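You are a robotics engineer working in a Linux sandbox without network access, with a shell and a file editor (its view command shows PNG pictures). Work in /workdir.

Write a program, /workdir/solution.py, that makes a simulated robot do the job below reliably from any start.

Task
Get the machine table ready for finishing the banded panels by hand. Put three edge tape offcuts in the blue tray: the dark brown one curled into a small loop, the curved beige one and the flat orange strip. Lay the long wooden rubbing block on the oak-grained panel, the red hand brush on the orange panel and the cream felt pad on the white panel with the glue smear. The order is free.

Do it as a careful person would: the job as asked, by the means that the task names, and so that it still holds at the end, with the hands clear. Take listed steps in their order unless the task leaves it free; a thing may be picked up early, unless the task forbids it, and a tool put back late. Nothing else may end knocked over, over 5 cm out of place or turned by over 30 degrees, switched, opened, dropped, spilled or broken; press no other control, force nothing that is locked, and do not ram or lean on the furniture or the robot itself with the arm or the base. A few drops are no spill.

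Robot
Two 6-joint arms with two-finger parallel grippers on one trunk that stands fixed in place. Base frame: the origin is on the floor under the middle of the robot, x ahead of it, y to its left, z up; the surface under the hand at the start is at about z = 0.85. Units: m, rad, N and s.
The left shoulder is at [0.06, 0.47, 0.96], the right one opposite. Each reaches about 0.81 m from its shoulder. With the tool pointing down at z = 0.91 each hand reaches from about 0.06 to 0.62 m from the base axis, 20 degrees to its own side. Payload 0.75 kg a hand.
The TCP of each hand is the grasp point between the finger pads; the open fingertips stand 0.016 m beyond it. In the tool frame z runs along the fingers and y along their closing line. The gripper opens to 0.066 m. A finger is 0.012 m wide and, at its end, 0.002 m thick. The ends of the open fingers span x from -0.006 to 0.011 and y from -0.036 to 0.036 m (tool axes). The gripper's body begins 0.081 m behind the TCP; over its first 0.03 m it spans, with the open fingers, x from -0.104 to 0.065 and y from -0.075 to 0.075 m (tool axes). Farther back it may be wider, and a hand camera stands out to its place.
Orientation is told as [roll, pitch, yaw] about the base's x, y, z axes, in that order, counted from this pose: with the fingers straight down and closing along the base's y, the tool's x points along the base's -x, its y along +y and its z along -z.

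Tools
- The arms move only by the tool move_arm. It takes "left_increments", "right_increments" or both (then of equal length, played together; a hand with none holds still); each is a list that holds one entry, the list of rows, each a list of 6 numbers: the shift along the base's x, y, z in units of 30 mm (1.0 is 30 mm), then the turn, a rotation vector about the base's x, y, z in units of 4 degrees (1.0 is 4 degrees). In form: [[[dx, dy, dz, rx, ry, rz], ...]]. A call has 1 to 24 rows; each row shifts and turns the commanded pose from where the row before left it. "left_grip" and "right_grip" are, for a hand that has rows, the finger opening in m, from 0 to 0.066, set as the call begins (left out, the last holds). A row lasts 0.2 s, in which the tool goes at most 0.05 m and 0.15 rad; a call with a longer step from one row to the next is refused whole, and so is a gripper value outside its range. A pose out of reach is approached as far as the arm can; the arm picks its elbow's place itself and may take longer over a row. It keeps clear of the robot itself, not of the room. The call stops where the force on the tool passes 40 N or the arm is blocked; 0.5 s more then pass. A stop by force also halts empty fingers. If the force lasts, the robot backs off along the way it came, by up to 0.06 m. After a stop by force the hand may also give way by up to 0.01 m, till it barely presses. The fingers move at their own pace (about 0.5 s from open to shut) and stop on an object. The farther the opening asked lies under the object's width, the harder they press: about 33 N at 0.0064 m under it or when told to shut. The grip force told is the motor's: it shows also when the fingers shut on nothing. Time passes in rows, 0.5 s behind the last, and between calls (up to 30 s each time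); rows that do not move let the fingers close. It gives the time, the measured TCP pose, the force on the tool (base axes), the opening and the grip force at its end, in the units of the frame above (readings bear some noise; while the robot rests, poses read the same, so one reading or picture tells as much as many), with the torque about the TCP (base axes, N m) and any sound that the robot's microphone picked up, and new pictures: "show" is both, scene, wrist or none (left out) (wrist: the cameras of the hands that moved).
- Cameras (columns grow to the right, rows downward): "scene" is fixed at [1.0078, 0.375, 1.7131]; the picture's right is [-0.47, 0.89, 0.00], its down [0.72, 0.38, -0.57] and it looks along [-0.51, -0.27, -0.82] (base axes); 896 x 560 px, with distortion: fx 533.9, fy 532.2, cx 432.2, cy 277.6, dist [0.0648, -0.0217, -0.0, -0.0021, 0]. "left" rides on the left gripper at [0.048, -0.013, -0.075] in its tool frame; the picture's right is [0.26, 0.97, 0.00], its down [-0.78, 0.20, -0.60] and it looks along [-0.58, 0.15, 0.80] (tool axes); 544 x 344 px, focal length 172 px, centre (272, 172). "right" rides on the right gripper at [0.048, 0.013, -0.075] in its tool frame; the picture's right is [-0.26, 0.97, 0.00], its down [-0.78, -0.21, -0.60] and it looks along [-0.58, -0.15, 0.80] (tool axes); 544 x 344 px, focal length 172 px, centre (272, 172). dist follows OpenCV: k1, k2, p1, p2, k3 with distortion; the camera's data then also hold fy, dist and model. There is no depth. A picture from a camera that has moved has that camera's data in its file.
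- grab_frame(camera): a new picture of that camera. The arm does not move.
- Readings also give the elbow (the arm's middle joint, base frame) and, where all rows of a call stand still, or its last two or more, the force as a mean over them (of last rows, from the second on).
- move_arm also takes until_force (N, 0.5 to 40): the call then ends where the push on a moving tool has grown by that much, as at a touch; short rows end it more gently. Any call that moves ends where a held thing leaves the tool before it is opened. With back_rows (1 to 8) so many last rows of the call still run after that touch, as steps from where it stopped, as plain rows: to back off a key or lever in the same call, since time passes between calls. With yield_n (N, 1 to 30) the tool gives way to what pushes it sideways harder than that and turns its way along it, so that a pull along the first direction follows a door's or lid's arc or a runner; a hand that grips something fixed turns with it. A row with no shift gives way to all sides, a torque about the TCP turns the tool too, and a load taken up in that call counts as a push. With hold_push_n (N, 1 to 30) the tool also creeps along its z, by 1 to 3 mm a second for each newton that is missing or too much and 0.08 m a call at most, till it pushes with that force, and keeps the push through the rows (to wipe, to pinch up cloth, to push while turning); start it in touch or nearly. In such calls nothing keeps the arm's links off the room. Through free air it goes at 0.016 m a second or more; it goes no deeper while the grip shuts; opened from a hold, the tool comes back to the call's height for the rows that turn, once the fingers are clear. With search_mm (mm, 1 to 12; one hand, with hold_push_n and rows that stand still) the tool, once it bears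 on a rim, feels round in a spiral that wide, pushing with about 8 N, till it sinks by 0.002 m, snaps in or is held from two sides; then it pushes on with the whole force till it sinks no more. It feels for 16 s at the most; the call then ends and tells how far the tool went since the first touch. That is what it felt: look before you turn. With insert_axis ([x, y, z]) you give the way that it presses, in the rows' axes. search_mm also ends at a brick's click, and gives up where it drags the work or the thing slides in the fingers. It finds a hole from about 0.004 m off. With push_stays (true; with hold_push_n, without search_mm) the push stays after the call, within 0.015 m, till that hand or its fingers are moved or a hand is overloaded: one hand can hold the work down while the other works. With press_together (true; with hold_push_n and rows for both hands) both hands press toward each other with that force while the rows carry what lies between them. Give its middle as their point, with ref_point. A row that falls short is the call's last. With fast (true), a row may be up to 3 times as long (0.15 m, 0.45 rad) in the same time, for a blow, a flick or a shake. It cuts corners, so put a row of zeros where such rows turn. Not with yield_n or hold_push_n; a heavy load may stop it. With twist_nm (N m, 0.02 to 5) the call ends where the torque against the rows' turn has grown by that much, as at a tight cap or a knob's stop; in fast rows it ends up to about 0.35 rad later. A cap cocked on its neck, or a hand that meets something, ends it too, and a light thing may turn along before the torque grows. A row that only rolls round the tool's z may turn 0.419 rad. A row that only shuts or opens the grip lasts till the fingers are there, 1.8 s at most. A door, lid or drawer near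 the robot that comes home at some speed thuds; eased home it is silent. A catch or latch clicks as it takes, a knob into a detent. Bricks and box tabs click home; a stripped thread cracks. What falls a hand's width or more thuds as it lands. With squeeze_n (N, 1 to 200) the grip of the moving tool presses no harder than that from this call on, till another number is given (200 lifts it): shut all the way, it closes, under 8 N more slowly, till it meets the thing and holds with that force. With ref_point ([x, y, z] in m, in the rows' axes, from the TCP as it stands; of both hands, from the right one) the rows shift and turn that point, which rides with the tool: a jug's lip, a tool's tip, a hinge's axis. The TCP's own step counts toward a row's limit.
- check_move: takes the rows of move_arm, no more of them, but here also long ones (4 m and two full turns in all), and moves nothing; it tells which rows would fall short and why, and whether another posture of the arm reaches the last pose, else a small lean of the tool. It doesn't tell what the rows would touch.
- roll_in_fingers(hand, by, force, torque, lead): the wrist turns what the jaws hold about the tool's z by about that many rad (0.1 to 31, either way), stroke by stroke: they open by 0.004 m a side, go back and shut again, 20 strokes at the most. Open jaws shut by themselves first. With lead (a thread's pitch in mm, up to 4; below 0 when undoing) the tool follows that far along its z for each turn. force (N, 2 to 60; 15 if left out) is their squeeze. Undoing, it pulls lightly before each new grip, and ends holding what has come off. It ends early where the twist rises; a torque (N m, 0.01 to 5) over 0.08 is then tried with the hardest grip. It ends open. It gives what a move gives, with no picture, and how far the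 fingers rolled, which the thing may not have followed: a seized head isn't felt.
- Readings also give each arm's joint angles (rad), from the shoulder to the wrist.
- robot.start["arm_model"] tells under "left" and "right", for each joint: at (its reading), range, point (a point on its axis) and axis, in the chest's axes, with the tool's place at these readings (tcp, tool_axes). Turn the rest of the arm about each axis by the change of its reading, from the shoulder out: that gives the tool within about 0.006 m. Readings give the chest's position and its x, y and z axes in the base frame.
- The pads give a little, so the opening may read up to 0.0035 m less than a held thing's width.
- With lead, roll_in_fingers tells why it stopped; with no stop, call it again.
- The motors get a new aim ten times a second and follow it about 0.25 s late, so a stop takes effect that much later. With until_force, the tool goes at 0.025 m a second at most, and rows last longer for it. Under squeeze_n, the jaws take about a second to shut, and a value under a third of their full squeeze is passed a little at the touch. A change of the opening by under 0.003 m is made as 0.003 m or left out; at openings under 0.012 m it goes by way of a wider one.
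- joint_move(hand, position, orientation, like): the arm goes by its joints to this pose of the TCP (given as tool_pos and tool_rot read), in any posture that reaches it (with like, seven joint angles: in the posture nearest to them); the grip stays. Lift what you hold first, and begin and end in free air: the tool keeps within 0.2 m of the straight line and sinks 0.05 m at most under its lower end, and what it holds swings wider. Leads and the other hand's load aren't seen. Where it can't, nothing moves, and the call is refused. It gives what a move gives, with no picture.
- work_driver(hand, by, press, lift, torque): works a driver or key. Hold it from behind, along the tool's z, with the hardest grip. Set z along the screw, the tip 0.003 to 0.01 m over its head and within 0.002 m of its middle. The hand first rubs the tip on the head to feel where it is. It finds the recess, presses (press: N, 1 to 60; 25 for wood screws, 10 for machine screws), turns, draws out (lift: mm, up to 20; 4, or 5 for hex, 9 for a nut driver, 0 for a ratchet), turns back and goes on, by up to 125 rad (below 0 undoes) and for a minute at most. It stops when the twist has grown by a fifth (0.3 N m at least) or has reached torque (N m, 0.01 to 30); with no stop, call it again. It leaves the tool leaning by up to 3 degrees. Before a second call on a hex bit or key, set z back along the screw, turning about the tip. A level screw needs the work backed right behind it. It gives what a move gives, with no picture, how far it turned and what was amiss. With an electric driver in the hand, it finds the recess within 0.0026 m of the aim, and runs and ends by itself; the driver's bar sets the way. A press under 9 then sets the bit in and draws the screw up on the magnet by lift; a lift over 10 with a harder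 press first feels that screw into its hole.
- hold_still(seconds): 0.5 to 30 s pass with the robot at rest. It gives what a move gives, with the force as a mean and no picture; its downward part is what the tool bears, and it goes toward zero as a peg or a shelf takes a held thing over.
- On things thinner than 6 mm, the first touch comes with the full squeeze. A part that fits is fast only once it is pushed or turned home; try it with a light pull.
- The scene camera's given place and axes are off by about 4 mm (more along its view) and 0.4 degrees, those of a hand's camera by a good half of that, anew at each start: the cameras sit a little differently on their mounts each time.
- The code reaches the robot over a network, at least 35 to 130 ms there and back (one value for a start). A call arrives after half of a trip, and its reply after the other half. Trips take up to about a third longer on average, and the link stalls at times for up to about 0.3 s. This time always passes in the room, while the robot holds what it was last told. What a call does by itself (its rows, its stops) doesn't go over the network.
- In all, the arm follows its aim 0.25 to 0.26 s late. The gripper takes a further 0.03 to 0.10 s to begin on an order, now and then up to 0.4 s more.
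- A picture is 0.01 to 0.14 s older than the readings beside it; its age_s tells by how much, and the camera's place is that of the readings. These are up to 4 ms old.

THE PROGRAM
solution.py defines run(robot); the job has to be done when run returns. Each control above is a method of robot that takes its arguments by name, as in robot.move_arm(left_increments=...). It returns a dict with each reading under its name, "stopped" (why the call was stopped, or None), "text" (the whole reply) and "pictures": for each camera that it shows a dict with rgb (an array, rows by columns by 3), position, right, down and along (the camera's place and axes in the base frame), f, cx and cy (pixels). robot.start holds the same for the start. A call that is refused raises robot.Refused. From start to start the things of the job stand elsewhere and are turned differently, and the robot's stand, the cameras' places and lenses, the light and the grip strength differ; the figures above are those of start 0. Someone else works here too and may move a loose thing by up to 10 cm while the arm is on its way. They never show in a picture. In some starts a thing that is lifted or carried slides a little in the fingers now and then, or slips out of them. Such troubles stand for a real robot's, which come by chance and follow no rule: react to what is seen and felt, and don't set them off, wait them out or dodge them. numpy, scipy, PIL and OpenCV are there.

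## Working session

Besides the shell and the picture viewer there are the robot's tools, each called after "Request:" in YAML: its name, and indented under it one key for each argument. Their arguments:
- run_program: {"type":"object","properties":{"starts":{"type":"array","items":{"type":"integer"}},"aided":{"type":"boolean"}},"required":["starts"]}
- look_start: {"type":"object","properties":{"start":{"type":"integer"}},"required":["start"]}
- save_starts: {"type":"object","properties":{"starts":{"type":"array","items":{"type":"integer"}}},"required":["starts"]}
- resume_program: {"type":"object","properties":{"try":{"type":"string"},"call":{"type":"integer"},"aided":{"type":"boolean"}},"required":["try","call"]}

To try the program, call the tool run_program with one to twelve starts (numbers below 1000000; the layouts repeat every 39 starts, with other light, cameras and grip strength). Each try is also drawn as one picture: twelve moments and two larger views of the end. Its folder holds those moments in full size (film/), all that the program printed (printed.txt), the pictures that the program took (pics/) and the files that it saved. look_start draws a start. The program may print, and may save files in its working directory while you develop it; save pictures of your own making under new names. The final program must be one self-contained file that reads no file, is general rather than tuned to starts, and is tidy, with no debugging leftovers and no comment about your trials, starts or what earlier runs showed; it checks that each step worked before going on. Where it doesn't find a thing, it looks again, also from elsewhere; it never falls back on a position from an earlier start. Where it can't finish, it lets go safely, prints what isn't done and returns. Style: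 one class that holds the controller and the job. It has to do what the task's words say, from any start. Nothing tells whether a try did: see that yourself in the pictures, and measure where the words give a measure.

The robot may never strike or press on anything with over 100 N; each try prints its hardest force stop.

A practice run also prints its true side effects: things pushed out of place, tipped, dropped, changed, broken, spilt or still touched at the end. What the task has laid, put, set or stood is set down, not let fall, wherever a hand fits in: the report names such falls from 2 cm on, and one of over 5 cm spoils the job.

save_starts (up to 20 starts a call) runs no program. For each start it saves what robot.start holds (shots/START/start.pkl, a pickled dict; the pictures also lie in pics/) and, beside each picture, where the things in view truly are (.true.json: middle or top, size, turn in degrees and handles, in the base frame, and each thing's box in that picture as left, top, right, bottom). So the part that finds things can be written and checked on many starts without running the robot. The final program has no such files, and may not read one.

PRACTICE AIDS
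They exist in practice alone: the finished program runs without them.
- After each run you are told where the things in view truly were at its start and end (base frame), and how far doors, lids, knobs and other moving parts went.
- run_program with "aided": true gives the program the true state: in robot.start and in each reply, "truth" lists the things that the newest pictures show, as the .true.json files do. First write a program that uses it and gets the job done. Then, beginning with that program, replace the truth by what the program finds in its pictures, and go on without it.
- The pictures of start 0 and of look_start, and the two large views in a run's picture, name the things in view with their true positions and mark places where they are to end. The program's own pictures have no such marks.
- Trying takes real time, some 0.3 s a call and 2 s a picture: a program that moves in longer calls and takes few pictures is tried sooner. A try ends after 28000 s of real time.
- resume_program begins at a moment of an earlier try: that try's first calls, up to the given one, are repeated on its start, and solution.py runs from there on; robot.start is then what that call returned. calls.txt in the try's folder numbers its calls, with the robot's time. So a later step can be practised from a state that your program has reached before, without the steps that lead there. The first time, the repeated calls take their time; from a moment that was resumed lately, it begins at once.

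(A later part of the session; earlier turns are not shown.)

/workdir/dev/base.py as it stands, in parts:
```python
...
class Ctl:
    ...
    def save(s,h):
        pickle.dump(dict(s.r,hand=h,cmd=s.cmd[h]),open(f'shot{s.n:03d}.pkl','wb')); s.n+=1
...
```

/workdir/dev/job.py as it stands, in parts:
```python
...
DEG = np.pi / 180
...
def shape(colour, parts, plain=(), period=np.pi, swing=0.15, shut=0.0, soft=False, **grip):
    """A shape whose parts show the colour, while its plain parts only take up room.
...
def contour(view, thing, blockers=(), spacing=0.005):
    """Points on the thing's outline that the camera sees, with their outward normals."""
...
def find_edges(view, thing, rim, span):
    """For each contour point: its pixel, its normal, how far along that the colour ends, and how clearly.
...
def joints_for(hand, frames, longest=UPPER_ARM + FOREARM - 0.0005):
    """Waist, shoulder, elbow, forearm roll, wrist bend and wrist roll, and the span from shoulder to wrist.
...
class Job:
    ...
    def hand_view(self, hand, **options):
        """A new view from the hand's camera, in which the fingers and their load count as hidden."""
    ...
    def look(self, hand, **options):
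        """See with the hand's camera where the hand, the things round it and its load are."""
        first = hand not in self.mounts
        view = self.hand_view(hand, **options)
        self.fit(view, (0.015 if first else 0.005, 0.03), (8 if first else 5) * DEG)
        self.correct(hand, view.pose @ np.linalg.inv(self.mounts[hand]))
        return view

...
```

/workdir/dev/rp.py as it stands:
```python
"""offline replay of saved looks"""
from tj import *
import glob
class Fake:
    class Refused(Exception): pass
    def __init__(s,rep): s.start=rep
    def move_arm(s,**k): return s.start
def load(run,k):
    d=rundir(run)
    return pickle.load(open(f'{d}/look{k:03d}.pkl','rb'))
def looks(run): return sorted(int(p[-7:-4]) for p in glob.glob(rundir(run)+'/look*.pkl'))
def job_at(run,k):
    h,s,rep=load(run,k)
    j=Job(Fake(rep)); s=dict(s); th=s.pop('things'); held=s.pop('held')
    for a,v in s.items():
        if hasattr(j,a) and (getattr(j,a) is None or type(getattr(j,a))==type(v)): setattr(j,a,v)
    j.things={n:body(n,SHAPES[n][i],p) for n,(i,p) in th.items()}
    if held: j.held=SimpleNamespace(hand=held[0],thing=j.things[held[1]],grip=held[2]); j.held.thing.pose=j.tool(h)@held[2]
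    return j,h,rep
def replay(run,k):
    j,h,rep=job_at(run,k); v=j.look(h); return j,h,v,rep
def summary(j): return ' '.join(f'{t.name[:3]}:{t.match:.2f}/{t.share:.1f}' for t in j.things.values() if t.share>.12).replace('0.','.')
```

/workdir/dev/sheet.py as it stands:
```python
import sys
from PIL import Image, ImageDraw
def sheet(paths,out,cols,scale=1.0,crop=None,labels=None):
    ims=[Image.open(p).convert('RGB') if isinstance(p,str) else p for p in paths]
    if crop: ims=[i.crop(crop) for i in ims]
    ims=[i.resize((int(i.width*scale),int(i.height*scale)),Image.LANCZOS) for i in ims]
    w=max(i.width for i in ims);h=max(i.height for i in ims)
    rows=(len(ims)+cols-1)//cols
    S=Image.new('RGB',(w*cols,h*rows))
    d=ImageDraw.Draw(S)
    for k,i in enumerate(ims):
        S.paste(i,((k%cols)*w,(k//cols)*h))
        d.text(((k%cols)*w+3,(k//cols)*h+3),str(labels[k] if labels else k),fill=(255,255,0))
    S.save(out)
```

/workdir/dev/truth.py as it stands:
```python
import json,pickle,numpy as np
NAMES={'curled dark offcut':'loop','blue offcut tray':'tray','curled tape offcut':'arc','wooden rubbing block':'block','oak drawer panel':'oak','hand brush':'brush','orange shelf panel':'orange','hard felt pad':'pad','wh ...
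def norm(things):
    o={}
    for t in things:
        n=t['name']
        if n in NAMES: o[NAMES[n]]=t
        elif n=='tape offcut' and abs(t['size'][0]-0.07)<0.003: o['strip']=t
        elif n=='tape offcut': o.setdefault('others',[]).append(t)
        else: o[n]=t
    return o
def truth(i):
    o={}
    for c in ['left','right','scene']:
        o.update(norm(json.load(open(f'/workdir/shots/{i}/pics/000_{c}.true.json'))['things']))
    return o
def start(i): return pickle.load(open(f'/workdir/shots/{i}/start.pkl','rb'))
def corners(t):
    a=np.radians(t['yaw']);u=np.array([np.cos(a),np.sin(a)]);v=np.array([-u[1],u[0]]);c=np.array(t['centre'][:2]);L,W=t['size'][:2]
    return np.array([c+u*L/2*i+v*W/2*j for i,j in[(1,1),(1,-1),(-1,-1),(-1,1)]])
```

View /workdir/view/a.png

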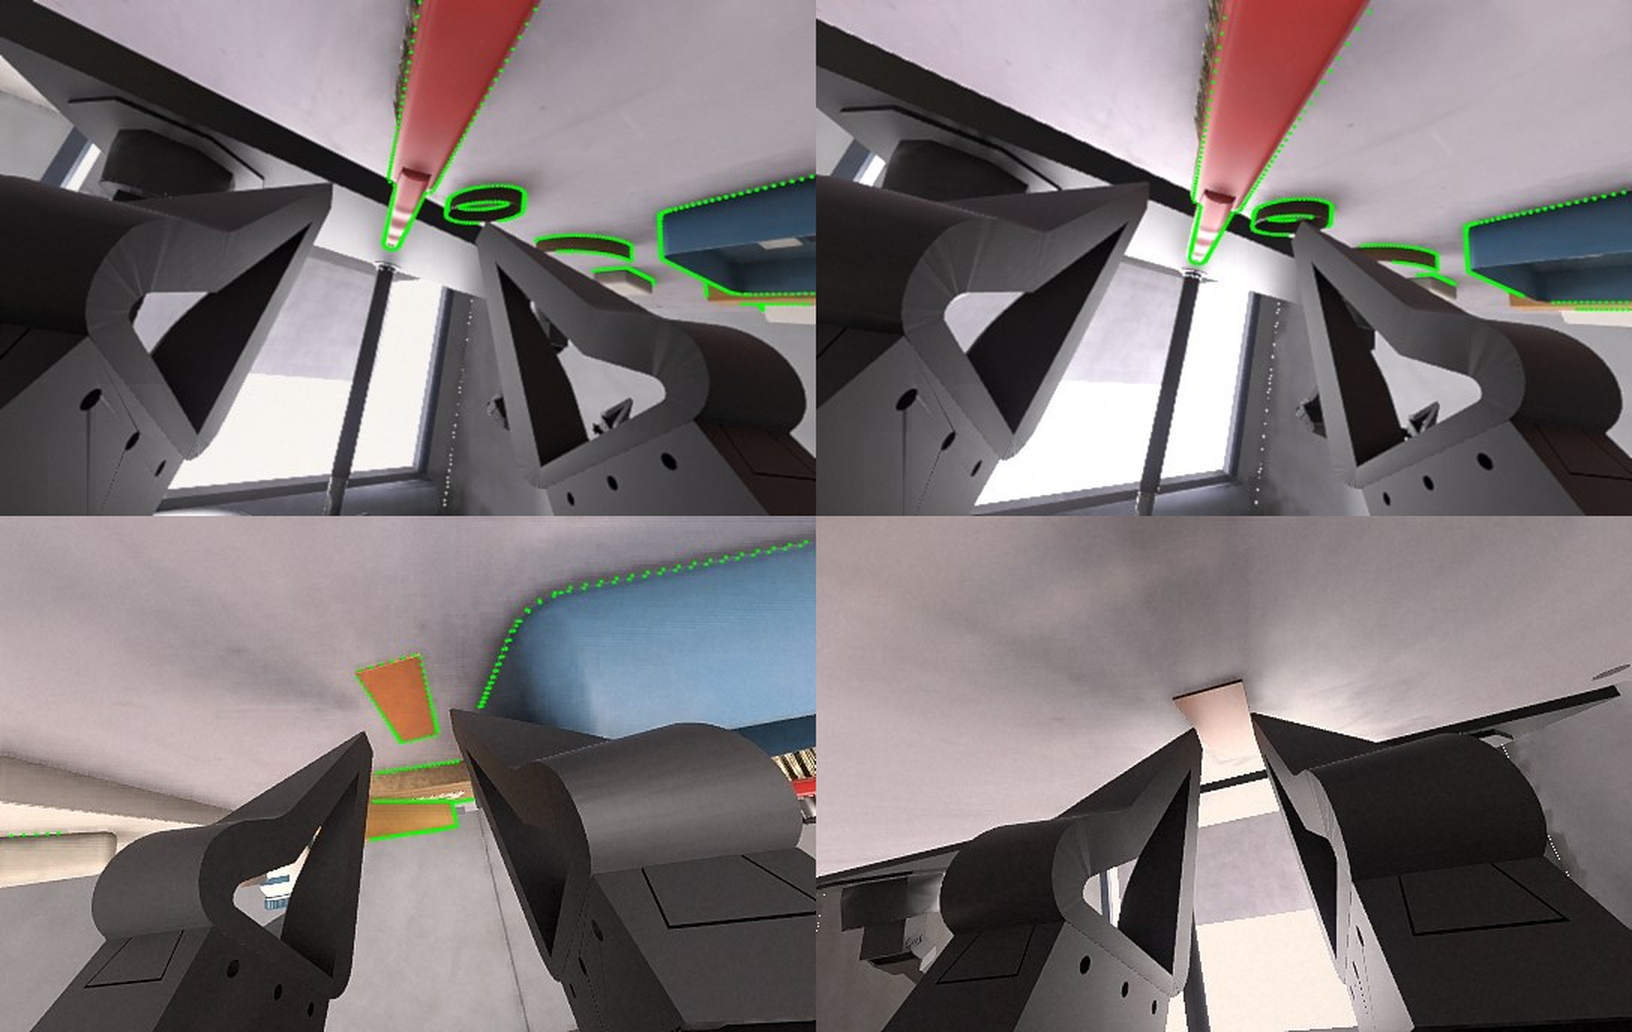

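```bash
cd /workdir; cat dev/v3.py; cat src/p1.py | sed -n 95,267p
```

```text
from rp import *
from sheet import sheet
import sys
run=sys.argv[1]; ks=[int(a) for a in sys.argv[2:]]
ims=[]
for k in ks:
    j,h,rep=job_at(run,k); g=j.held and j.held.grip; v=j.look(h)
    print(k,h,summary(j), (between(np.linalg.inv(g),np.linalg.inv(j.held.grip))*np.repeat([1000,1/DEG],3)).round(1) if j.held else '')
    ims.append(draw(v,list(j.things.values())))
sheet(ims,'/workdir/view/a.png',3,labels=ks)
def rounded(length, width, radius, steps):
    """The outline of a rectangle with round corners."""
    points = []
    for k, signs in enumerate(((1, 1), (-1, 1), (-1, -1), (1, -1))):
        angles = (k + np.linspace(0, 1, steps)) * np.pi / 2
        middle = np.array([length / 2 - radius, width / 2 - radius]) * signs
        points.extend(middle + radius * np.c_[np.cos(angles), np.sin(angles)])
    return np.array(points)


def at_height(outline, z):
    return np.concatenate([outline, np.zeros_like(outline[..., :1]) + z], axis=-1)


def prism(outline, bottom, top):
    return np.vstack([at_height(outline, bottom), at_height(outline, top)])


def slab(length, width, bottom, top, bevel=0.0):
    return np.vstack([prism(rounded(length - 2 * bevel, width - 2 * bevel, 0, 1), bottom, top),
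                      prism(rounded(length, width, bevel, 2), bottom + bevel, top - bevel)])


def wall(line, height, thickness):
    """A thin upright wall along a line, one part for each of its stretches."""
    side = unit(np.gradient(line, axis=0)) @ np.array([[0, 1], [-1, 0]]) * thickness / 2
    return [prism(np.vstack([(line + side)[k:k + 2], (line - side)[k:k + 2]]), 0, height)
            for k in range(len(line) - 1)]


def bar(*sections):
    """A bar along x through bevelled sections (x, width, bottom, top, bevel)."""
    return np.array([(x, y, z + (bottom + top) / 2) for x, width, bottom, top, bevel in sections
                     for y, z in rounded(width, top - bottom, bevel, 2)])


def underside(solids, spacing):
    """Points along the lower edges of the solids."""
    points = []
    for solid in solids:
        ring = at_height(solid[ConvexHull(solid[:, :2]).vertices, :2], solid[:, 2].min())
        for start, end in zip(ring, np.roll(ring, -1, axis=0)):
            points.extend(np.linspace(start, end, int(np.linalg.norm(end - start) / spacing) + 2))
    return np.array(points)[np.unique(np.round(np.array(points) / 0.003), axis=0, return_index=True)[1]]


def shape(colour, parts, plain=(), period=np.pi, swing=0.15, shut=0.0, soft=False, **grip):
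    """A shape whose parts show the colour, while its plain parts only take up room.

    swing: how freely a fit may pitch it between the fingers. shut: the opening to shut to. soft: whether
    it squashes. grip: holds (rows of x, y, yaw, cost), the fingertips' height there, the width
    between the fingers, and the openings to come with, widest first.
    """
    solids = list(parts) + list(plain)
    faces = [np.unique(ConvexHull(part).equations.round(6), axis=0) for part in solids]
    planes = np.array([np.resize(face, (max(map(len, faces)), 4)) for face in faces])
    size = np.ptp(np.vstack(solids), axis=0)
    lower = underside(solids, size[0] / 20)
    return SimpleNamespace(colour=colour, parts=list(parts), solids=solids, planes=planes, period=period,
                           size=size, underside=lower, foot=lower[lower[:, 2] < 0.002],
                           swing=swing, shut=shut, soft=soft, **grip)


def holds_along(places, middle=0.0, cost=15.0):
    return np.array([(x, 0, 0, cost * abs(x - middle)) for x in places])


def curled_tape(colour, line, height, period, holds):
    """Tape standing on its edge, held by its wall at the line's points named in holds, each at a cost."""
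    heading = np.gradient(line, axis=0)
    rows = [(*line[k], np.arctan2(heading[k, 1], heading[k, 0]), cost) for k, cost in holds.items()]
    return shape(colour, wall(line, height, 0.001), period=period, swing=0.02, holds=np.array(rows), tips=0.005,
                 width=0.001, openings=(0.022, 0.013))


def toppled(form, side, **grip):
    """The shape lying on one of its long sides."""
    rolled = pose(turn([side * np.pi / 2, 0, 0]))
    rolled[1, 3] = -apply(rolled, form.solids[0])[:, 1].mean()
    rolled[2, 3] = -apply(rolled, np.vstack(form.solids))[:, 2].min()
    solids = [apply(rolled, solid) for solid in form.solids]
    return shape(form.colour, solids[:len(form.parts)], solids[len(form.parts):], form.period, form.swing, **grip)


def make_shapes():
    """For each thing, the ways in which it can lie; the usual one comes first."""
    rim = rounded(0.167, 0.117, 0.009, 3)
    lap, bow = np.linspace(0, 2 * np.pi, 21), np.linspace(-0.833, 0.833, 11)
    handle = bar((-0.138, 0.0174, 0.0574, 0.075, 0.004), (0, 0.0214, 0.047, 0.068, 0.005))
    back = bar((-0.0195, 0.0334, 0.045, 0.0595, 0.003), (0.107, 0.0334, 0.045, 0.0595, 0.003),
               (0.1405, 0.026, 0.046, 0.059, 0.003))
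    bristles = bar((-0.012, 0.032, 0, 0.045, 0.001), (0.135, 0.032, 0, 0.045, 0.001))
    brush = shape('red', [handle, back], [bristles], 2 * np.pi, tips=0.042, width=0.033, openings=(0.06, 0.048),
                  holds=holds_along([-0.003, 0.01, 0.025, 0.04, 0.055, 0.07, 0.085], 0.025))
    pad = shape('cream', [slab(0.0845, 0.0545, 0, 0.025, 0.003)], holds=holds_along([-0.015, 0, 0.015]),
                tips=0.006, width=0.0545, openings=(0.066,), soft=True)
    curve = curled_tape('beige', np.c_[0.075 * np.sin(bow), 0.075 * np.cos(bow) - 0.0628], 0.022, 2 * np.pi,
                        {2: 0.6, 3: 0.3, 4: 0.1, 5: 0, 6: 0.1, 7: 0.3, 8: 0.6})
    by_edges = {'width': 0.022, 'openings': (0.04, 0.034), 'shut': 0.0195}
    return {
        'tray': [shape('blue', wall(np.vstack([rim, rim[:1]]), 0.045, 0.002) + [prism(rim, 0, 0.004)])],
        'orange panel': [shape('warm', [slab(0.3, 0.17, 0, 0.018)])],
        'oak panel': [shape('wood', [slab(0.26, 0.14, 0, 0.018)])],
        'white panel': [shape('white', [slab(0.28, 0.16, 0.0175, 0.018)], [slab(0.279, 0.159, 0, 0.0175)])],
        'brush': [brush] + [toppled(brush, side, holds=holds_along([-0.032, -0.045]), tips=0.005, width=0.021,
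                                    openings=(0.05, 0.036)) for side in (-1, 1)],
        'block': [shape('wood', [slab(0.17, 0.0315, 0, 0.032, 0.001)], holds=holds_along(np.arange(-3, 4) * 0.015),
                        tips=0.008, width=0.0315, openings=(0.058, 0.044))],
        'pad': [pad, toppled(pad, 1, holds=pad.holds, tips=0.025, width=0.025, openings=(0.05, 0.038), soft=True)],
        'strip': [shape('orange', [slab(0.07, 0.022, 0, 0.001)], holds=holds_along([-0.027, 0.027], cost=0),
                        tips=-0.006, **by_edges)],
        'loop': [curled_tape('brown', np.c_[0.0445 * np.cos(lap), 0.0247 * np.sin(lap)], 0.018, np.pi,
                             {k + half: abs(k - 5) / 4 for half in (0, 10) for k in range(3, 8)})],
        'curve': [curve, toppled(curve, 1, holds=holds_along([-0.012, 0, 0.012]), tips=0.014, **by_edges),
                  toppled(curve, -1, holds=holds_along([-0.038, 0.038], cost=0), tips=0.003, **by_edges)],
    }


def finger_shape(side):
    """One finger, in the tool's axes with the gripper shut."""
    tip = at_height(rounded(0.0098, 0.0018, 0, 1) + (0.0033, 0.0009), 0.016)
    root = at_height(np.array([(0.02, 0.024), (-0.016, 0.024), (-0.02, 0.0045), (0.02, 0)]), -0.04)
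    waist = 0.65 * tip + 0.35 * root
    knuckle = np.array([(x, y, z) for y in (0, 0.03) for x, z in (
        (-0.019, -0.04), (0.023, -0.038), (0.032, -0.048), (0.032, -0.072), (-0.021, -0.058), (-0.012, -0.072))])
    parts = [(part + (0, 0.0003, 0)) * (1, side, 1) for part in (np.vstack([tip, waist]), np.vstack([waist, root]), knuckle)]
    return shape('black', parts[:1], parts[1:])


SHAPES = make_shapes()
FINGERS = {side: finger_shape(side) for side in (-1, 1)}


def level_play(shift, spin):
    return np.diag([shift, shift, 0, 0, 0, spin])


def body(name, form, frame):
    """A shape at a pose, which a fit may move by about its play.

    The fit tells what share of its outline is seen, how long that is in the picture, and how well it matches.
    """
    return SimpleNamespace(name=name, shape=form, pose=frame, play=np.zeros((6, 6)), share=0.0, extent=0.0, match=0.0)


def pierced(thing, eye, points, reach, solids=slice(None), margin=0.0):
    """Which sight lines from the eye pass through the thing, up to reach times the way to the points."""
    inverse = np.linalg.inv(thing.pose)
    start, rays = inverse[:3] @ np.r_[eye, 1], (points - eye) @ inverse[:3, :3].T
    planes = thing.shape.planes[solids]
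    room = margin - planes[..., :3] @ start - planes[..., 3]
    rate = (rays @ planes[..., :3].reshape(-1, 3).T).reshape(len(rays), *room.shape)
    crossing = room / np.where(abs(rate) < 1e-12, 1e-12, rate)
    enter = np.where(rate <= -1e-12, crossing, 0).max(axis=2)
    leave = np.where(rate > -1e-12, crossing, reach).min(axis=2)
    return (np.maximum(enter, 0) < np.minimum(leave, reach)).any(axis=1)


def inset(support, points):
    """How far the points lie inside the support's outline."""
    local = apply(np.linalg.inv(support.pose), points)
    return (support.shape.size[:2] / 2 - abs(local[..., :2])).min(axis=-1)


def floor_height(things, points):
    """The height of the table, panel or tray floor under each point."""
    heights = np.full(points.shape[:-1], TABLE)
    for thing in things:
        if thing.name in SUPPORTS:
            heights[inset(thing, points) > 0] = TABLE + SUPPORTS[thing.name]
    return heights
```

```bash
cd /workdir/dev; export OMP_NUM_THREADS=1 OPENBLAS_NUM_THREADS=1; cat rp.py | head -60; cat > w1.py <<'E'
from rp import *
import sys, job as J
from PIL import Image
run,k,name=sys.argv[1],int(sys.argv[2]),sys.argv[3]
j,h,rep=job_at(run,k); v=j.look(h); t=j.things[name]
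print(summary(j), v.table)
rim=J.contour(v,t,list(j.things.values()))
px,nr,sh,co=J.find_edges(v,t,rim,3)
o=np.lexsort((px[:,1],px[:,0]>270))
for i in o[::3]: print(px[i].round(), round(sh[i],1), round(float(co[i]),2), round(rim.grain[i],1), round(rim.weight[i],2))
im=np.clip(v.rgb,0,255).astype(np.uint8); m=np.dstack([v.colours[t.shape.colour]*255]*3).astype(np.uint8)
W=np.hstack([im,m]); W=cv2.resize(W,None,fx=1.7,fy=1.7)
for p,s,c in zip(px,sh,co):
    for dx in (0,544): cv2.circle(W,tuple(np.round((p+(dx+.5,.5))*1.7-.5).astype(int)),1,(0,255,0) if c>.5 and abs(s)<1.5 else (0,0,255) if c>.5 else (255,255,0),-1)
Image.fromarray(W).save('/workdir/view/a.png')
E
python3 w1.py 19:56 5 brush
```

```text
"""offline replay of saved looks"""
from tj import *
import glob
class Fake:
    class Refused(Exception): pass
    def __init__(s,rep): s.start=rep
    def move_arm(s,**k): return s.start
def load(run,k):
    d=rundir(run)
    return pickle.load(open(f'{d}/look{k:03d}.pkl','rb'))
def looks(run): return sorted(int(p[-7:-4]) for p in glob.glob(rundir(run)+'/look*.pkl'))
def job_at(run,k):
    h,s,rep=load(run,k)
    j=Job(Fake(rep)); s=dict(s); th=s.pop('things'); held=s.pop('held')
    for a,v in s.items():
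        if hasattr(j,a) and (getattr(j,a) is None or type(getattr(j,a))==type(v)): setattr(j,a,v)
    j.things={n:body(n,SHAPES[n][i],p) for n,(i,p) in th.items()}
    if held: j.held=SimpleNamespace(hand=held[0],thing=j.things[held[1]],grip=held[2]); j.held.thing.pose=j.tool(h)@held[2]
    return j,h,rep
def replay(run,k):
    j,h,rep=job_at(run,k); v=j.look(h); return j,h,v,rep
def summary(j): return ' '.join(f'{t.name[:3]}:{t.match:.2f}/{t.share:.1f}' for t in j.things.values() if t.share>.12).replace('0.','.')
tra:.98/.5 bru:.37/.8 pad:.64/.3 loo:.92/.9 cur:.94/.6 [ 0.055  -0.0405  5.2392]
[268.  32.] 1.8 1.0 1.8 1.1
[264.  59.] 1.4 1.0 1.6 1.1
[260.  79.] 1.1 0.99 1.5 1.1
[257.  95.] 1.8 0.43 1.3 1.1
[255. 107.] -2.8 0.42 1.2 1.1
[254. 117.] -2.6 0.15 1.1 1.1
[252. 125.] -2.5 0.01 1.0 1.1
[251. 132.] -2.9 0.0 1.0 1.1
[256. 137.] -2.6 0.16 1.0 1.1
[255. 143.] -2.5 0.05 1.0 1.1
[254. 148.] -2.3 0.0 1.0 1.1
[253. 152.] -2.8 0.0 1.0 1.1
[252. 155.] -3.0 0.0 1.0 1.1
[252. 158.] -0.4 0.04 1.0 1.1
[267. 159.] -1.6 0.0 1.0 1.1
[251. 161.] -1.3 0.19 1.0 1.1
[265. 163.] -0.9 0.17 1.0 1.1
[250. 164.] -1.5 0.0 1.0 1.1
[263. 166.] -2.8 0.05 1.0 1.1
[249. 168.] -1.5 0.0 1.0 1.1
[261. 170.] -2.6 0.0 1.0 1.1
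[260. 171.] -1.9 0.0 1.0 1.1
[249. 173.] -1.7 0.0 1.0 1.1
[252. 175.] -2.5 0.0 1.0 1.1
[367.   9.] -1.5 1.0 1.9 1.1
[350.  35.] -1.3 1.0 1.8 1.1
[332.  63.] -1.4 1.0 1.6 1.1
[319.  84.] -1.3 1.0 1.5 1.1
[309.  99.] -1.2 1.0 1.4 1.1
[301. 111.] -1.3 0.98 1.3 1.1
[295. 121.] -1.2 0.99 1.2 1.1
[289. 129.] -1.3 0.99 1.1 1.1
[285. 135.] -1.3 0.55 1.0 1.1
[280. 141.] -2.0 0.21 1.0 1.1
[274. 147.] -0.7 0.89 1.0 1.1
[271. 152.] -0.4 0.32 1.0 1.1
```

View /workdir/view/a.png

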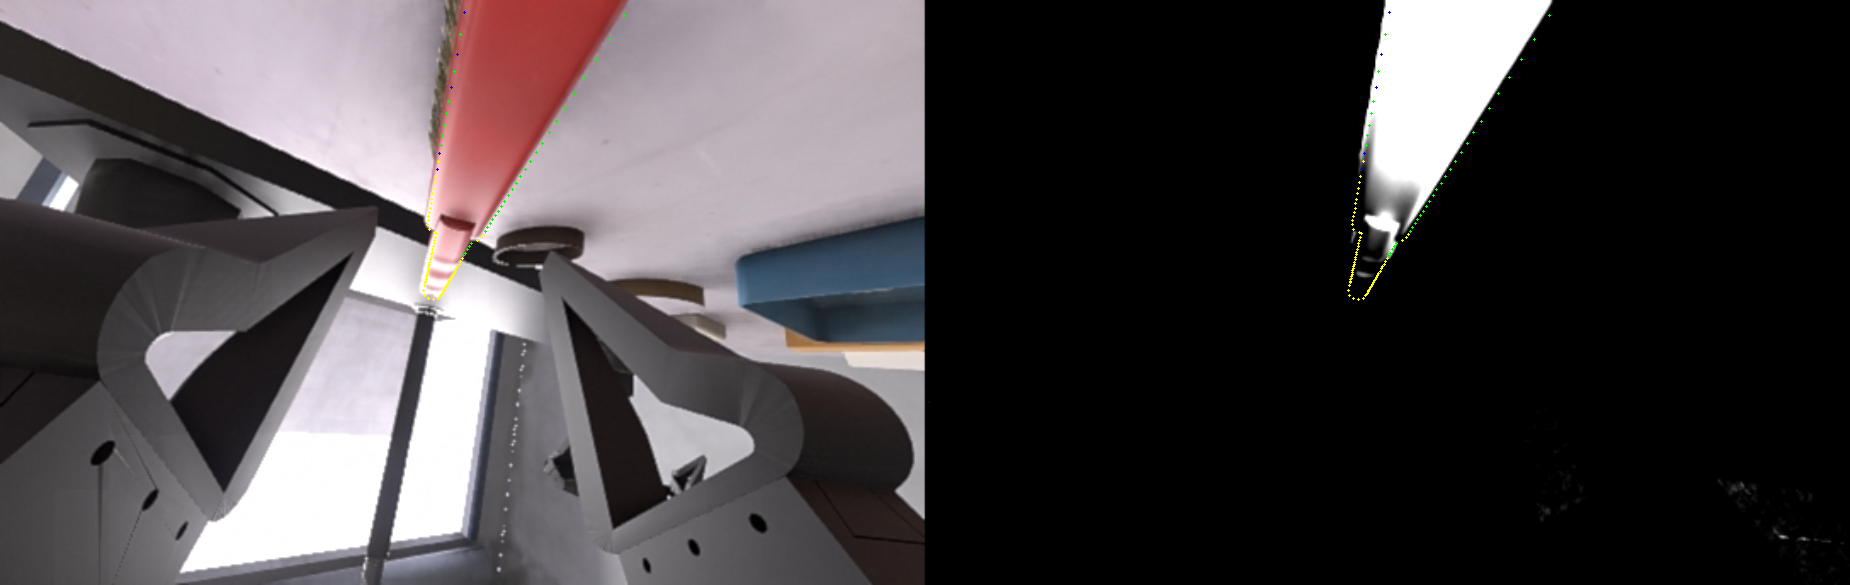

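```bash
cd /workdir/dev; export OMP_NUM_THREADS=1 OPENBLAS_NUM_THREADS=1; cat > w2.py <<'E'
from rp import *
import sys
run,k=sys.argv[1],int(sys.argv[2]); P=[tuple(map(int,a.split(','))) for a in sys.argv[3:]]
j,h,rep=job_at(run,k); v=j.hand_view(h); print(v.table)
for x,y in P:
    t=v.tint[y,x]; print(x,y,v.rgb[y,x],t.round(3),'hue',round(np.arctan2(t[1],t[0])/DEG),'str',round(np.hypot(*t[:2]),3))
E
python3 w2.py 19:56 5 270,60 262,100 260,110 258,120 270,120 262,140 260,150 258,160 256,170 300,125 240,110; python3 w2.py 19:56 59 260,120 270,125 260,135 270,140 265,150 275,155 300,125 310,120 230,140 230,100; python3 -c "
from rp import *
j,h,rep=job_at('19:56',59); v=j.hand_view(h)
from PIL import Image
im=np.clip(v.rgb,0,255).astype(np.uint8); m=np.dstack([v.colours['orange']*255]*3).astype(np.uint8)
Image.fromarray(cv2.resize(np.hstack([im[70:220,180:380],m[70:220,180:380]]),None,fx=4,fy=4)).save('/workdir/view/a.png')"
```

```text
[ 0.055  -0.0405  5.2392]
270 60 [193. 103. 105.] [ 0.544  0.025 -0.339] hue 3 str 0.545
262 100 [225. 152. 155.] [ 0.32   0.021 -0.037] hue 4 str 0.321
260 110 [237. 172. 175.] [0.252 0.023 0.058] hue 5 str 0.253
258 120 [248. 193. 197.] [0.185 0.022 0.145] hue 7 str 0.187
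270 120 [208. 142. 144.] [ 0.314  0.023 -0.113] hue 4 str 0.314
262 140 [244. 182. 186.] [0.227 0.021 0.099] hue 5 str 0.228
260 150 [255. 199. 205.] [0.19  0.015 0.162] hue 5 str 0.19
258 160 [227. 163. 167.] [0.247 0.017 0.03 ] hue 4 str 0.247
256 170 [234. 196. 200.] [0.088 0.024 0.171] hue 15 str 0.092
300 125 [216. 204. 213.] [ 0.002 -0.     0.132] hue -15 str 0.002
240 110 [248. 236. 244.] [-0.008  0.007  0.278] hue 137 str 0.01
[ 0.0748 -0.0085  5.2425]
260 120 [193. 157. 146.] [ 0.125  0.077 -0.103] hue 32 str 0.146
270 125 [213. 180. 168.] [0.089 0.069 0.008] hue 38 str 0.112
260 135 [215. 180. 170.] [0.097 0.066 0.023] hue 34 str 0.117
270 140 [240. 207. 196.] [0.067 0.065 0.149] hue 44 str 0.093
265 150 [251. 221. 207.] [0.049 0.069 0.205] hue 55 str 0.084
275 155 [254. 236. 225.] [-0.006  0.059  0.257] hue 96 str 0.06
300 125 [201. 191. 189.] [-0.023  0.015  0.053] hue 147 str 0.027
310 120 [209. 198. 197.] [-0.021  0.015  0.098] hue 144 str 0.026
230 140 [196. 184. 184.] [-0.013  0.008  0.024] hue 147 str 0.015
230 100 [133. 124. 127.] [-0.003 -0.013 -0.342] hue -103 str 0.013
```

View /workdir/view/a.png

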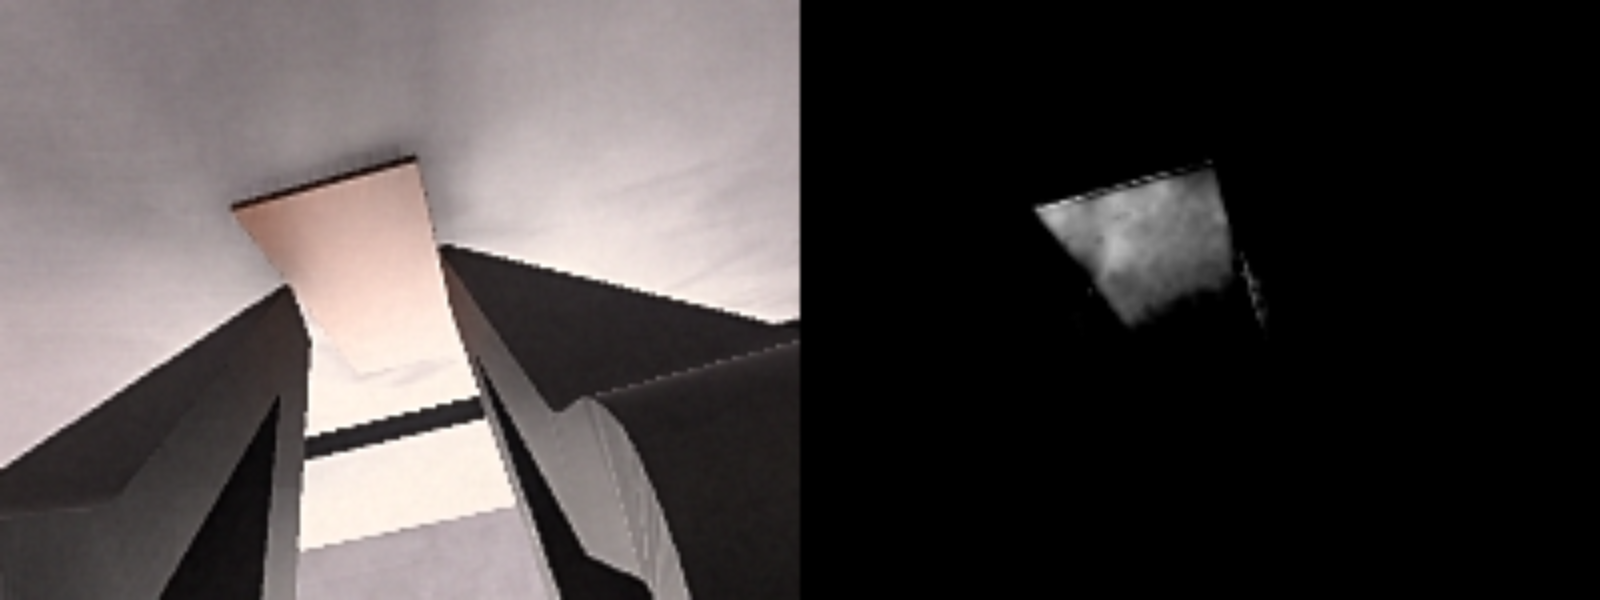

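```bash
cd /workdir/dev; export OMP_NUM_THREADS=1 OPENBLAS_NUM_THREADS=1; ls; cat > w3.py <<'E'
from tj import *
import glob
for d in sorted(glob.glob('/workdir/runs/01[5-9]_*')):
    try: M=pickle.load(open(d+'/moves.pkl','rb'))
    except Exception: continue
    for i,m in enumerate(M):
        g=m['options'].get(m['hand']+'_grip')
        if 'hold_push_n' in m['options'] and g==0.0205:
            a,b=M[i-2],M[i-1]; tilt=np.arccos(-m['before'][2,2])/DEG
            print(d[-11:],m['hand'][0],f'tilt{tilt:3.0f} span{joints_for(m["hand"],m["before"])[1]:.2f}','F0',np.round(a['F']),'F1',np.round(b['F']),f'dz{1000*(b["after"][2,3]-b["before"][2,3]):.1f} t{b["t"]-a["t"]:.1f}','F2',np.round(m['F']),f'd',np.round(1000*(m['after'][:3,3]-m['before'][:3,3]),1),f't{m["t"]-b["t"]:.1f} w{b["w"]}->{m["w"]}','STOP' if m['stopped'] else '')
E
python3 w3.py
```

```text
__pycache__
base.py
clus.py
colstat.py
exp.py
find.py
fitshape.py
job.py
kin.py
layouts.pkl
m1.py
m2.py
m3.py
m4.py
m5.py
mk.py
rp.py
shapes.py
sheet.py
src_014
src_017
t1.py
t10.py
t11.py
t2.py
t3.py
t4.py
t5.py
t6.py
t7.py
t8.py
t9.py
tj.py
tr.py
truth.py
u1.py
u2.py
u3.py
u4.py
u5.py
u6.py
u7.py
u8.py
u9.py
v1.py
v2.py
v3.py
v4.py
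v5.py
v6.py
v7.py
vis.py
w1.py
w2.py
```

```bash
cd /workdir/dev; export OMP_NUM_THREADS=1 OPENBLAS_NUM_THREADS=1; cat m1.py; python3 - <<'E'
import pickle
M=pickle.load(open('/workdir/runs/019_start56/moves.pkl','rb'))
for m in M:
    if 'hold_push_n' in m['options']: print(m['c'],m['options'])
E
```

```text
from tj import *
import sys,glob
M=pickle.load(open(rundir(sys.argv[1])+'/moves.pkl','rb'))
np.set_printoptions(precision=1,suppress=True,linewidth=220)
for m in M:
    if int(sys.argv[2])<=m['c']<=int(sys.argv[3]):
        h=m['hand']; qa=joints_for(h,m['after'])[0]; qb=joints_for(h,m['before'])[0]
        if m['goal'] is None: print(m['c'],'raw',len(m['rows']),m['options'],'moved',(qa-qb)*1000,m['F'],m['w']); continue
        qg=joints_for(h,m['goal'])[0]
        print(m['c'],h[0],len(m['rows']),'want',(qg-qb)*1000,'miss',(qa-qg)*1000,'lead',m['lead']*1000,'xyz',between(m['goal'],m['after'])[:3]*1000,m['F'])
191 {'hold_push_n': 5}
192 {'squeeze_n': 200, 'hold_push_n': 5}
194 {'hold_push_n': 5}
195 {'show': 'wrist', 'hold_push_n': 5}
214 {'hold_push_n': 5}
215 {'squeeze_n': 200, 'hold_push_n': 5}
231 {'hold_push_n': 5}
232 {'squeeze_n': 200, 'hold_push_n': 5}
233 {'hold_push_n': 5}
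234 {'show': 'wrist', 'hold_push_n': 5}
235 {'hold_push_n': 5}
236 {'show': 'wrist', 'hold_push_n': 5}
237 {'hold_push_n': 5}
238 {'show': 'wrist', 'hold_push_n': 5}
```

```bash
cd /workdir/dev; export OMP_NUM_THREADS=1 OPENBLAS_NUM_THREADS=1; sed -i "s/if 'hold_push_n' in m\['options'\] and g==0.0205:/if 'hold_push_n' in m['options'] and 'squeeze_n' in m['options']:/" w3.py; python3 w3.py
```

```text
017_start11 r tilt 15 span0.51 F0 [2. 1. 5.] F1 [-8. -5. 12.] dz-1.4 t1.4 F2 [ 2.  2. 11.] d [ 4.4 -0.3  0.3] t2.0 w0.0406->0.0217 
017_start13 l tilt 30 span0.55 F0 [-9. 10.  1.] F1 [-20.  19.   8.] dz0.1 t1.4 F2 [-14.  15.  10.] d [ 9.1 -1.9 -0.2] t3.0 w0.0335->0.0218 
017_start15 r tilt 15 span0.51 F0 [5. 3. 5.] F1 [-8. -5. 12.] dz-2.9 t1.4 F2 [-10.  -6.  10.] d [ 3.2  0.4 -0.2] t2.6 w0.0394->0.0217 
017_start16 r tilt 11 span0.52 F0 [3. 2. 6.] F1 [ 1.  2. 14.] dz-2.1 t1.3 F2 [11.  6. 10.] d [2.4 1.4 0.5] t1.8 w0.04->0.0216 
/017_start2 r tilt 22 span0.52 F0 [-12. -11.   1.] F1 [-18. -14.  10.] dz0.0 t1.4 F2 [-10.  -8.   8.] d [4.1 0.4 0. ] t1.6 w0.0402->0.0216 
017_start26 r tilt 14 span0.54 F0 [1. 2. 5.] F1 [ 5.  7. 17.] dz-2.6 t1.9 F2 [-0. -0. 10.] d [1.4 0.6 0. ] t1.8 w0.0398->0.022 
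017_start29 r tilt 21 span0.52 F0 [5. 4. 5.] F1 [-9. -4. 11.] dz-0.6 t1.4 F2 [-15.  -8.  10.] d [ 3.9  0.7 -0.3] t2.6 w0.0388->0.0216 
017_start30 r tilt  5 span0.41 F0 [1. 2. 5.] F1 [ 0.  0. 18.] dz-2.7 t1.4 F2 [-2. -1.  1.] d [ 0.4 -4.6  0. ] t0.8 w0.0396->0.022 STOP
017_start30 r tilt  4 span0.41 F0 [2. 2. 7.] F1 [ 1.  2. 16.] dz-2.5 t1.3 F2 [-0. -0. 12.] d [0.2 0.  0.1] t1.6 w0.0392->0.022 
017_start35 r tilt 11 span0.52 F0 [3. 4. 6.] F1 [ 3.  7. 17.] dz-3.0 t1.4 F2 [ 0.  1. 10.] d [ 2.4 -0.7 -0.1] t1.8 w0.0398->0.0218 
/017_start9 r tilt  1 span0.45 F0 [2. 2. 7.] F1 [ 3.  3. 18.] dz-3.2 t1.4 F2 [-5. -2.  8.] d [-0.2 -0.6  0.2] t1.5 w0.0407->0.0216 
018_start41 r tilt 21 span0.52 F0 [3. 3. 5.] F1 [-10.  -7.  11.] dz-0.8 t1.4 F2 [-3. -1. 10.] d [2.9 1.9 0. ] t2.0 w0.0396->0.0218 
018_start42 r tilt 20 span0.52 F0 [4. 2. 5.] F1 [-1. -4. 12.] dz-0.9 t1.4 F2 [-2. -4.  9.] d [-1.   2.7  0.1] t1.7 w0.04->0.0218 
018_start45 r tilt 19 span0.54 F0 [6. 2. 7.] F1 [-2. -1. 10.] dz-0.4 t1.4 F2 [-6. -4. 10.] d [2.  0.8 0.2] t2.4 w0.0402->0.0218 
018_start46 r tilt 20 span0.53 F0 [2. 3. 6.] F1 [-5. -1. 14.] dz-2.1 t1.4 F2 [ 0.  1. 10.] d [ 3.  -0.9  0. ] t2.0 w0.0406->0.0217 
018_start47 r tilt 32 span0.45 F0 [3. 2. 6.] F1 [-12. -12.  11.] dz-1.1 t1.3 F2 [-8. -8.  9.] d [ 3.4  3.6 -0.2] t2.6 w0.0327->0.0218 
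018_start47 r tilt  3 span0.43 F0 [1. 2. 6.] F1 [ 3.  3. 20.] dz-4.6 t1.3 F2 [ 2.  0. 11.] d [ 1.  -1.4 -0.1] t1.7 w0.0403->0.0218 
018_start48 r tilt  1 span0.45 F0 [2. 2. 5.] F1 [ 2.  2. 18.] dz-3.1 t1.4 F2 [-0. -0. 13.] d [0.5 0.4 0.1] t1.5 w0.0399->0.022 
018_start49 r tilt  8 span0.51 F0 [4. 0. 5.] F1 [ 3. -2. 15.] dz-2.9 t1.4 F2 [-1. -1. 10.] d [-0.9  2.5  0.3] t1.5 w0.0395->0.0218 
018_start51 r tilt 27 span0.49 F0 [2. 1. 6.] F1 [-18. -14.   9.] dz-1.0 t1.4 F2 [-10.  -9.   9.] d [5.4 2.1 0.2] t2.7 w0.0332->0.0216 
018_start55 r tilt 17 span0.50 F0 [-16.  -9.   1.] F1 [-18.  -8.  12.] dz0.1 t1.3 F2 [-11.  -8.   9.] d [ 5.5 -0.3 -0.1] t1.6 w0.0394->0.0218 
018_start65 r tilt 20 span0.53 F0 [ 7.  7. 19.] F1 [ 1. -2.  8.] dz0.1 t1.3 F2 [ 6.  5. 10.] d [-3.4  3.  -0.1] t1.6 w0.0392->0.0218 
018_start68 r tilt 21 span0.52 F0 [6. 2. 5.] F1 [-12.  -7.  11.] dz-2.1 t1.4 F2 [-7. -3.  9.] d [2.7 3.6 0.2] t1.5 w0.0407->0.022 
018_start69 r tilt  4 span0.41 F0 [3. 1. 6.] F1 [ 4.  0. 20.] dz-5.0 t1.3 F2 [2. 1. 1.] d [ 0.5 -0.9  0.3] t0.8 w0.04->0.0347 STOP
018_start69 r tilt  4 span0.41 F0 [2. 1. 6.] F1 [ 2.  2. 22.] dz-4.7 t1.4 F2 [-2. -2.  9.] d [ 0.  -1.2  0.3] t1.6 w0.0403->0.022 
019_start53 l tilt 32 span0.56 F0 [ 0. -0.  6.] F1 [-19.  18.   8.] dz-0.2 t1.3 F2 [-14.  12.  10.] d [ 0.4 -7.5  0.3] t3.0 w0.039->0.0218 
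019_start56 r tilt 39 span0.41 F0 [-0.  1.  7.] F1 [-15.  -9.  13.] dz-2.1 t1.4 F2 [-9. -6. 11.] d [4.4 1.7 0.3] t2.4 w0.0335->0.0218 
019_start56 r tilt  1 span0.39 F0 [2. 2. 6.] F1 [ 0.  2. 19.] dz-2.9 t1.4 F2 [-1.  0. -1.] d [ 1.4 -1.8  0.2] t0.8 w0.0401->0.0256 STOP
019_start56 r tilt 25 span0.45 F0 [4. 1. 5.] F1 [13.  3. 14.] dz-0.6 t1.4 F2 [-4. -3.  8.] d [-1.5  1.5  0. ] t2.0 w0.04->0.0218 
019_start57 r tilt  4 span0.51 F0 [4. 4. 6.] F1 [ 3.  4. 13.] dz-0.5 t1.4 F2 [10.  6. 12.] d [ 2.5 -1.1  0.1] t1.8 w0.0395->0.0216 
019_start58 r tilt  4 span0.50 F0 [-10.  -8.   1.] F1 [-4. -2. 16.] dz-1.1 t1.4 F2 [-5. -6.  8.] d [ 3.8 -0.6  0.2] t1.6 w0.0391->0.0219 
019_start59 r tilt  4 span0.50 F0 [-2. -2.  5.] F1 [ 2.  2. 16.] dz-3.0 t1.3 F2 [ 7.  5. 12.] d [ 0.9  1.8 -0.1] t1.8 w0.0389->0.022 
019_start60 r tilt 23 span0.47 F0 [1. 2. 6.] F1 [-9. -5. 13.] dz-1.3 t1.4 F2 [-5. -4. 10.] d [ 4.4 -0.5  0.4] t2.6 w0.0345->0.0217 
019_start61 r tilt 21 span0.50 F0 [-16. -13.   0.] F1 [-22. -17.  10.] dz-0.2 t1.4 F2 [-14. -11.   7.] d [5.9 3.9 0.5] t2.6 w0.0389->0.0216 
019_start61 r tilt  3 span0.41 F0 [2. 2. 7.] F1 [ 4.  3. 19.] dz-4.2 t1.3 F2 [1. 0. 9.] d [-0.5 -0.5  0.2] t1.6 w0.0392->0.0218 
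019_start62 r tilt  1 span0.47 F0 [2. 3. 5.] F1 [-1.  1. 14.] dz-1.7 t1.4 F2 [-1. -1. 10.] d [ 1.2 -1.  -0.1] t1.5 w0.0409->0.0219 
019_start63 r tilt 33 span0.37 F0 [2. 1. 6.] F1 [ -4. -10.  13.] dz-1.4 t1.3 F2 [-3. -2. -2.] d [-2.4  1.6 -0.2] t0.9 w0.0338->0.0218 STOP
019_start63 r tilt 14 span0.43 F0 [2. 3. 6.] F1 [ 0. -1. 15.] dz-3.0 t1.4 F2 [-1. -1. 10.] d [0.1 1.2 0. ] t1.6 w0.0343->0.0218 
019_start80 r tilt 22 span0.51 F0 [4. 5. 4.] F1 [-9. -5. 11.] dz-0.9 t1.4 F2 [-11.  -9.   9.] d [ 4.3 -1.  -0.1] t1.5 w0.0403->0.0218 
019_start81 r tilt 19 span0.52 F0 [-16. -12.   1.] F1 [-13. -13.  12.] dz-0.1 t1.4 F2 [-6. -7.  9.] d [2.1 4.8 0.2] t1.5 w0.0397->0.0218 
019_start87 r tilt  1 span0.45 F0 [1. 2. 6.] F1 [-1.  0. 11.] dz-0.6 t1.4 F2 [ 8.  5. 12.] d [ 1.9  0.2 -0.1] t1.8 w0.0392->0.022 
```

```bash
cd /workdir; sed -n 205,220p runs/019_start56/calls.txt | cut -c1-200; cat src/build.sh; cat > solution.py <<'E'
import numpy as np
def run(robot):
    Z=[0.0]*6
    def mv(rows,**k):
        r=robot.move_arm(right_increments=[rows],**k); return r
    def s(r): return f"{np.round(r['right_contact_force'])} z{1000*(r['right_tool_pos'][2]-z0):.1f} w{r['right_width']} {'STOP' if r['stopped'] else ''}"
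    z0=robot.start['right_tool_pos'][2]
    for name in ['push5','none','push2','lift1','push5','none','push2','lift1']:
        for k in range(3):
            a=mv([Z]*4,hold_push_n=2 if name=='push2' else 5)
            if name=='push5': b=mv([Z]*4,right_grip=0.0205,squeeze_n=200,hold_push_n=5)
            if name=='push2': b=mv([Z]*4,right_grip=0.0205,squeeze_n=200,hold_push_n=2)
            if name=='none': b=mv([Z]*4,right_grip=0.0205,squeeze_n=200)
            if name=='lift1':
                b=mv([[0,0,0.04,0,0,0],Z]); b=mv([Z]*4,right_grip=0.0205,squeeze_n=200)
            print(name,s(a),'|',s(b))
            mv([Z]*2,right_grip=0.026)
            mv([[0,0,0.5,0,0,0]]*2,right_grip=0.04)
            r=mv([[0,0,-0.3,0,0,0]]*2)
            for _ in range(2):
                d=z0-r['right_tool_pos'][2]
                if d<-0.001: r=mv([[0,0,d/0.03,0,0,0]])
E
```

```text
205 341.2 s move_arm
206 341.6 s grab_frame
207 347.2 s move_arm
208 348.0 s move_arm
209 348.8 s move_arm
210 351.2 s move_arm
211 352.0 s move_arm
212 352.9 s move_arm
213 354.1 s move_arm
214 355.5 s move_arm
215 356.3 s move_arm
216 357.5 s move_arm
217 360.1 s move_arm
218 363.5 s move_arm
219 364.3 s move_arm
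220 364.5 s grab_frame
#!/bin/sh
cd /workdir/src; cat p[0-9].py > ../dev/job.py
if [ "$1" = debug ]; then cat ../dev/job.py debug.py > ../solution.py; fi
if [ "$1" = final ]; then cp ../dev/job.py ../solution.py; fi
```

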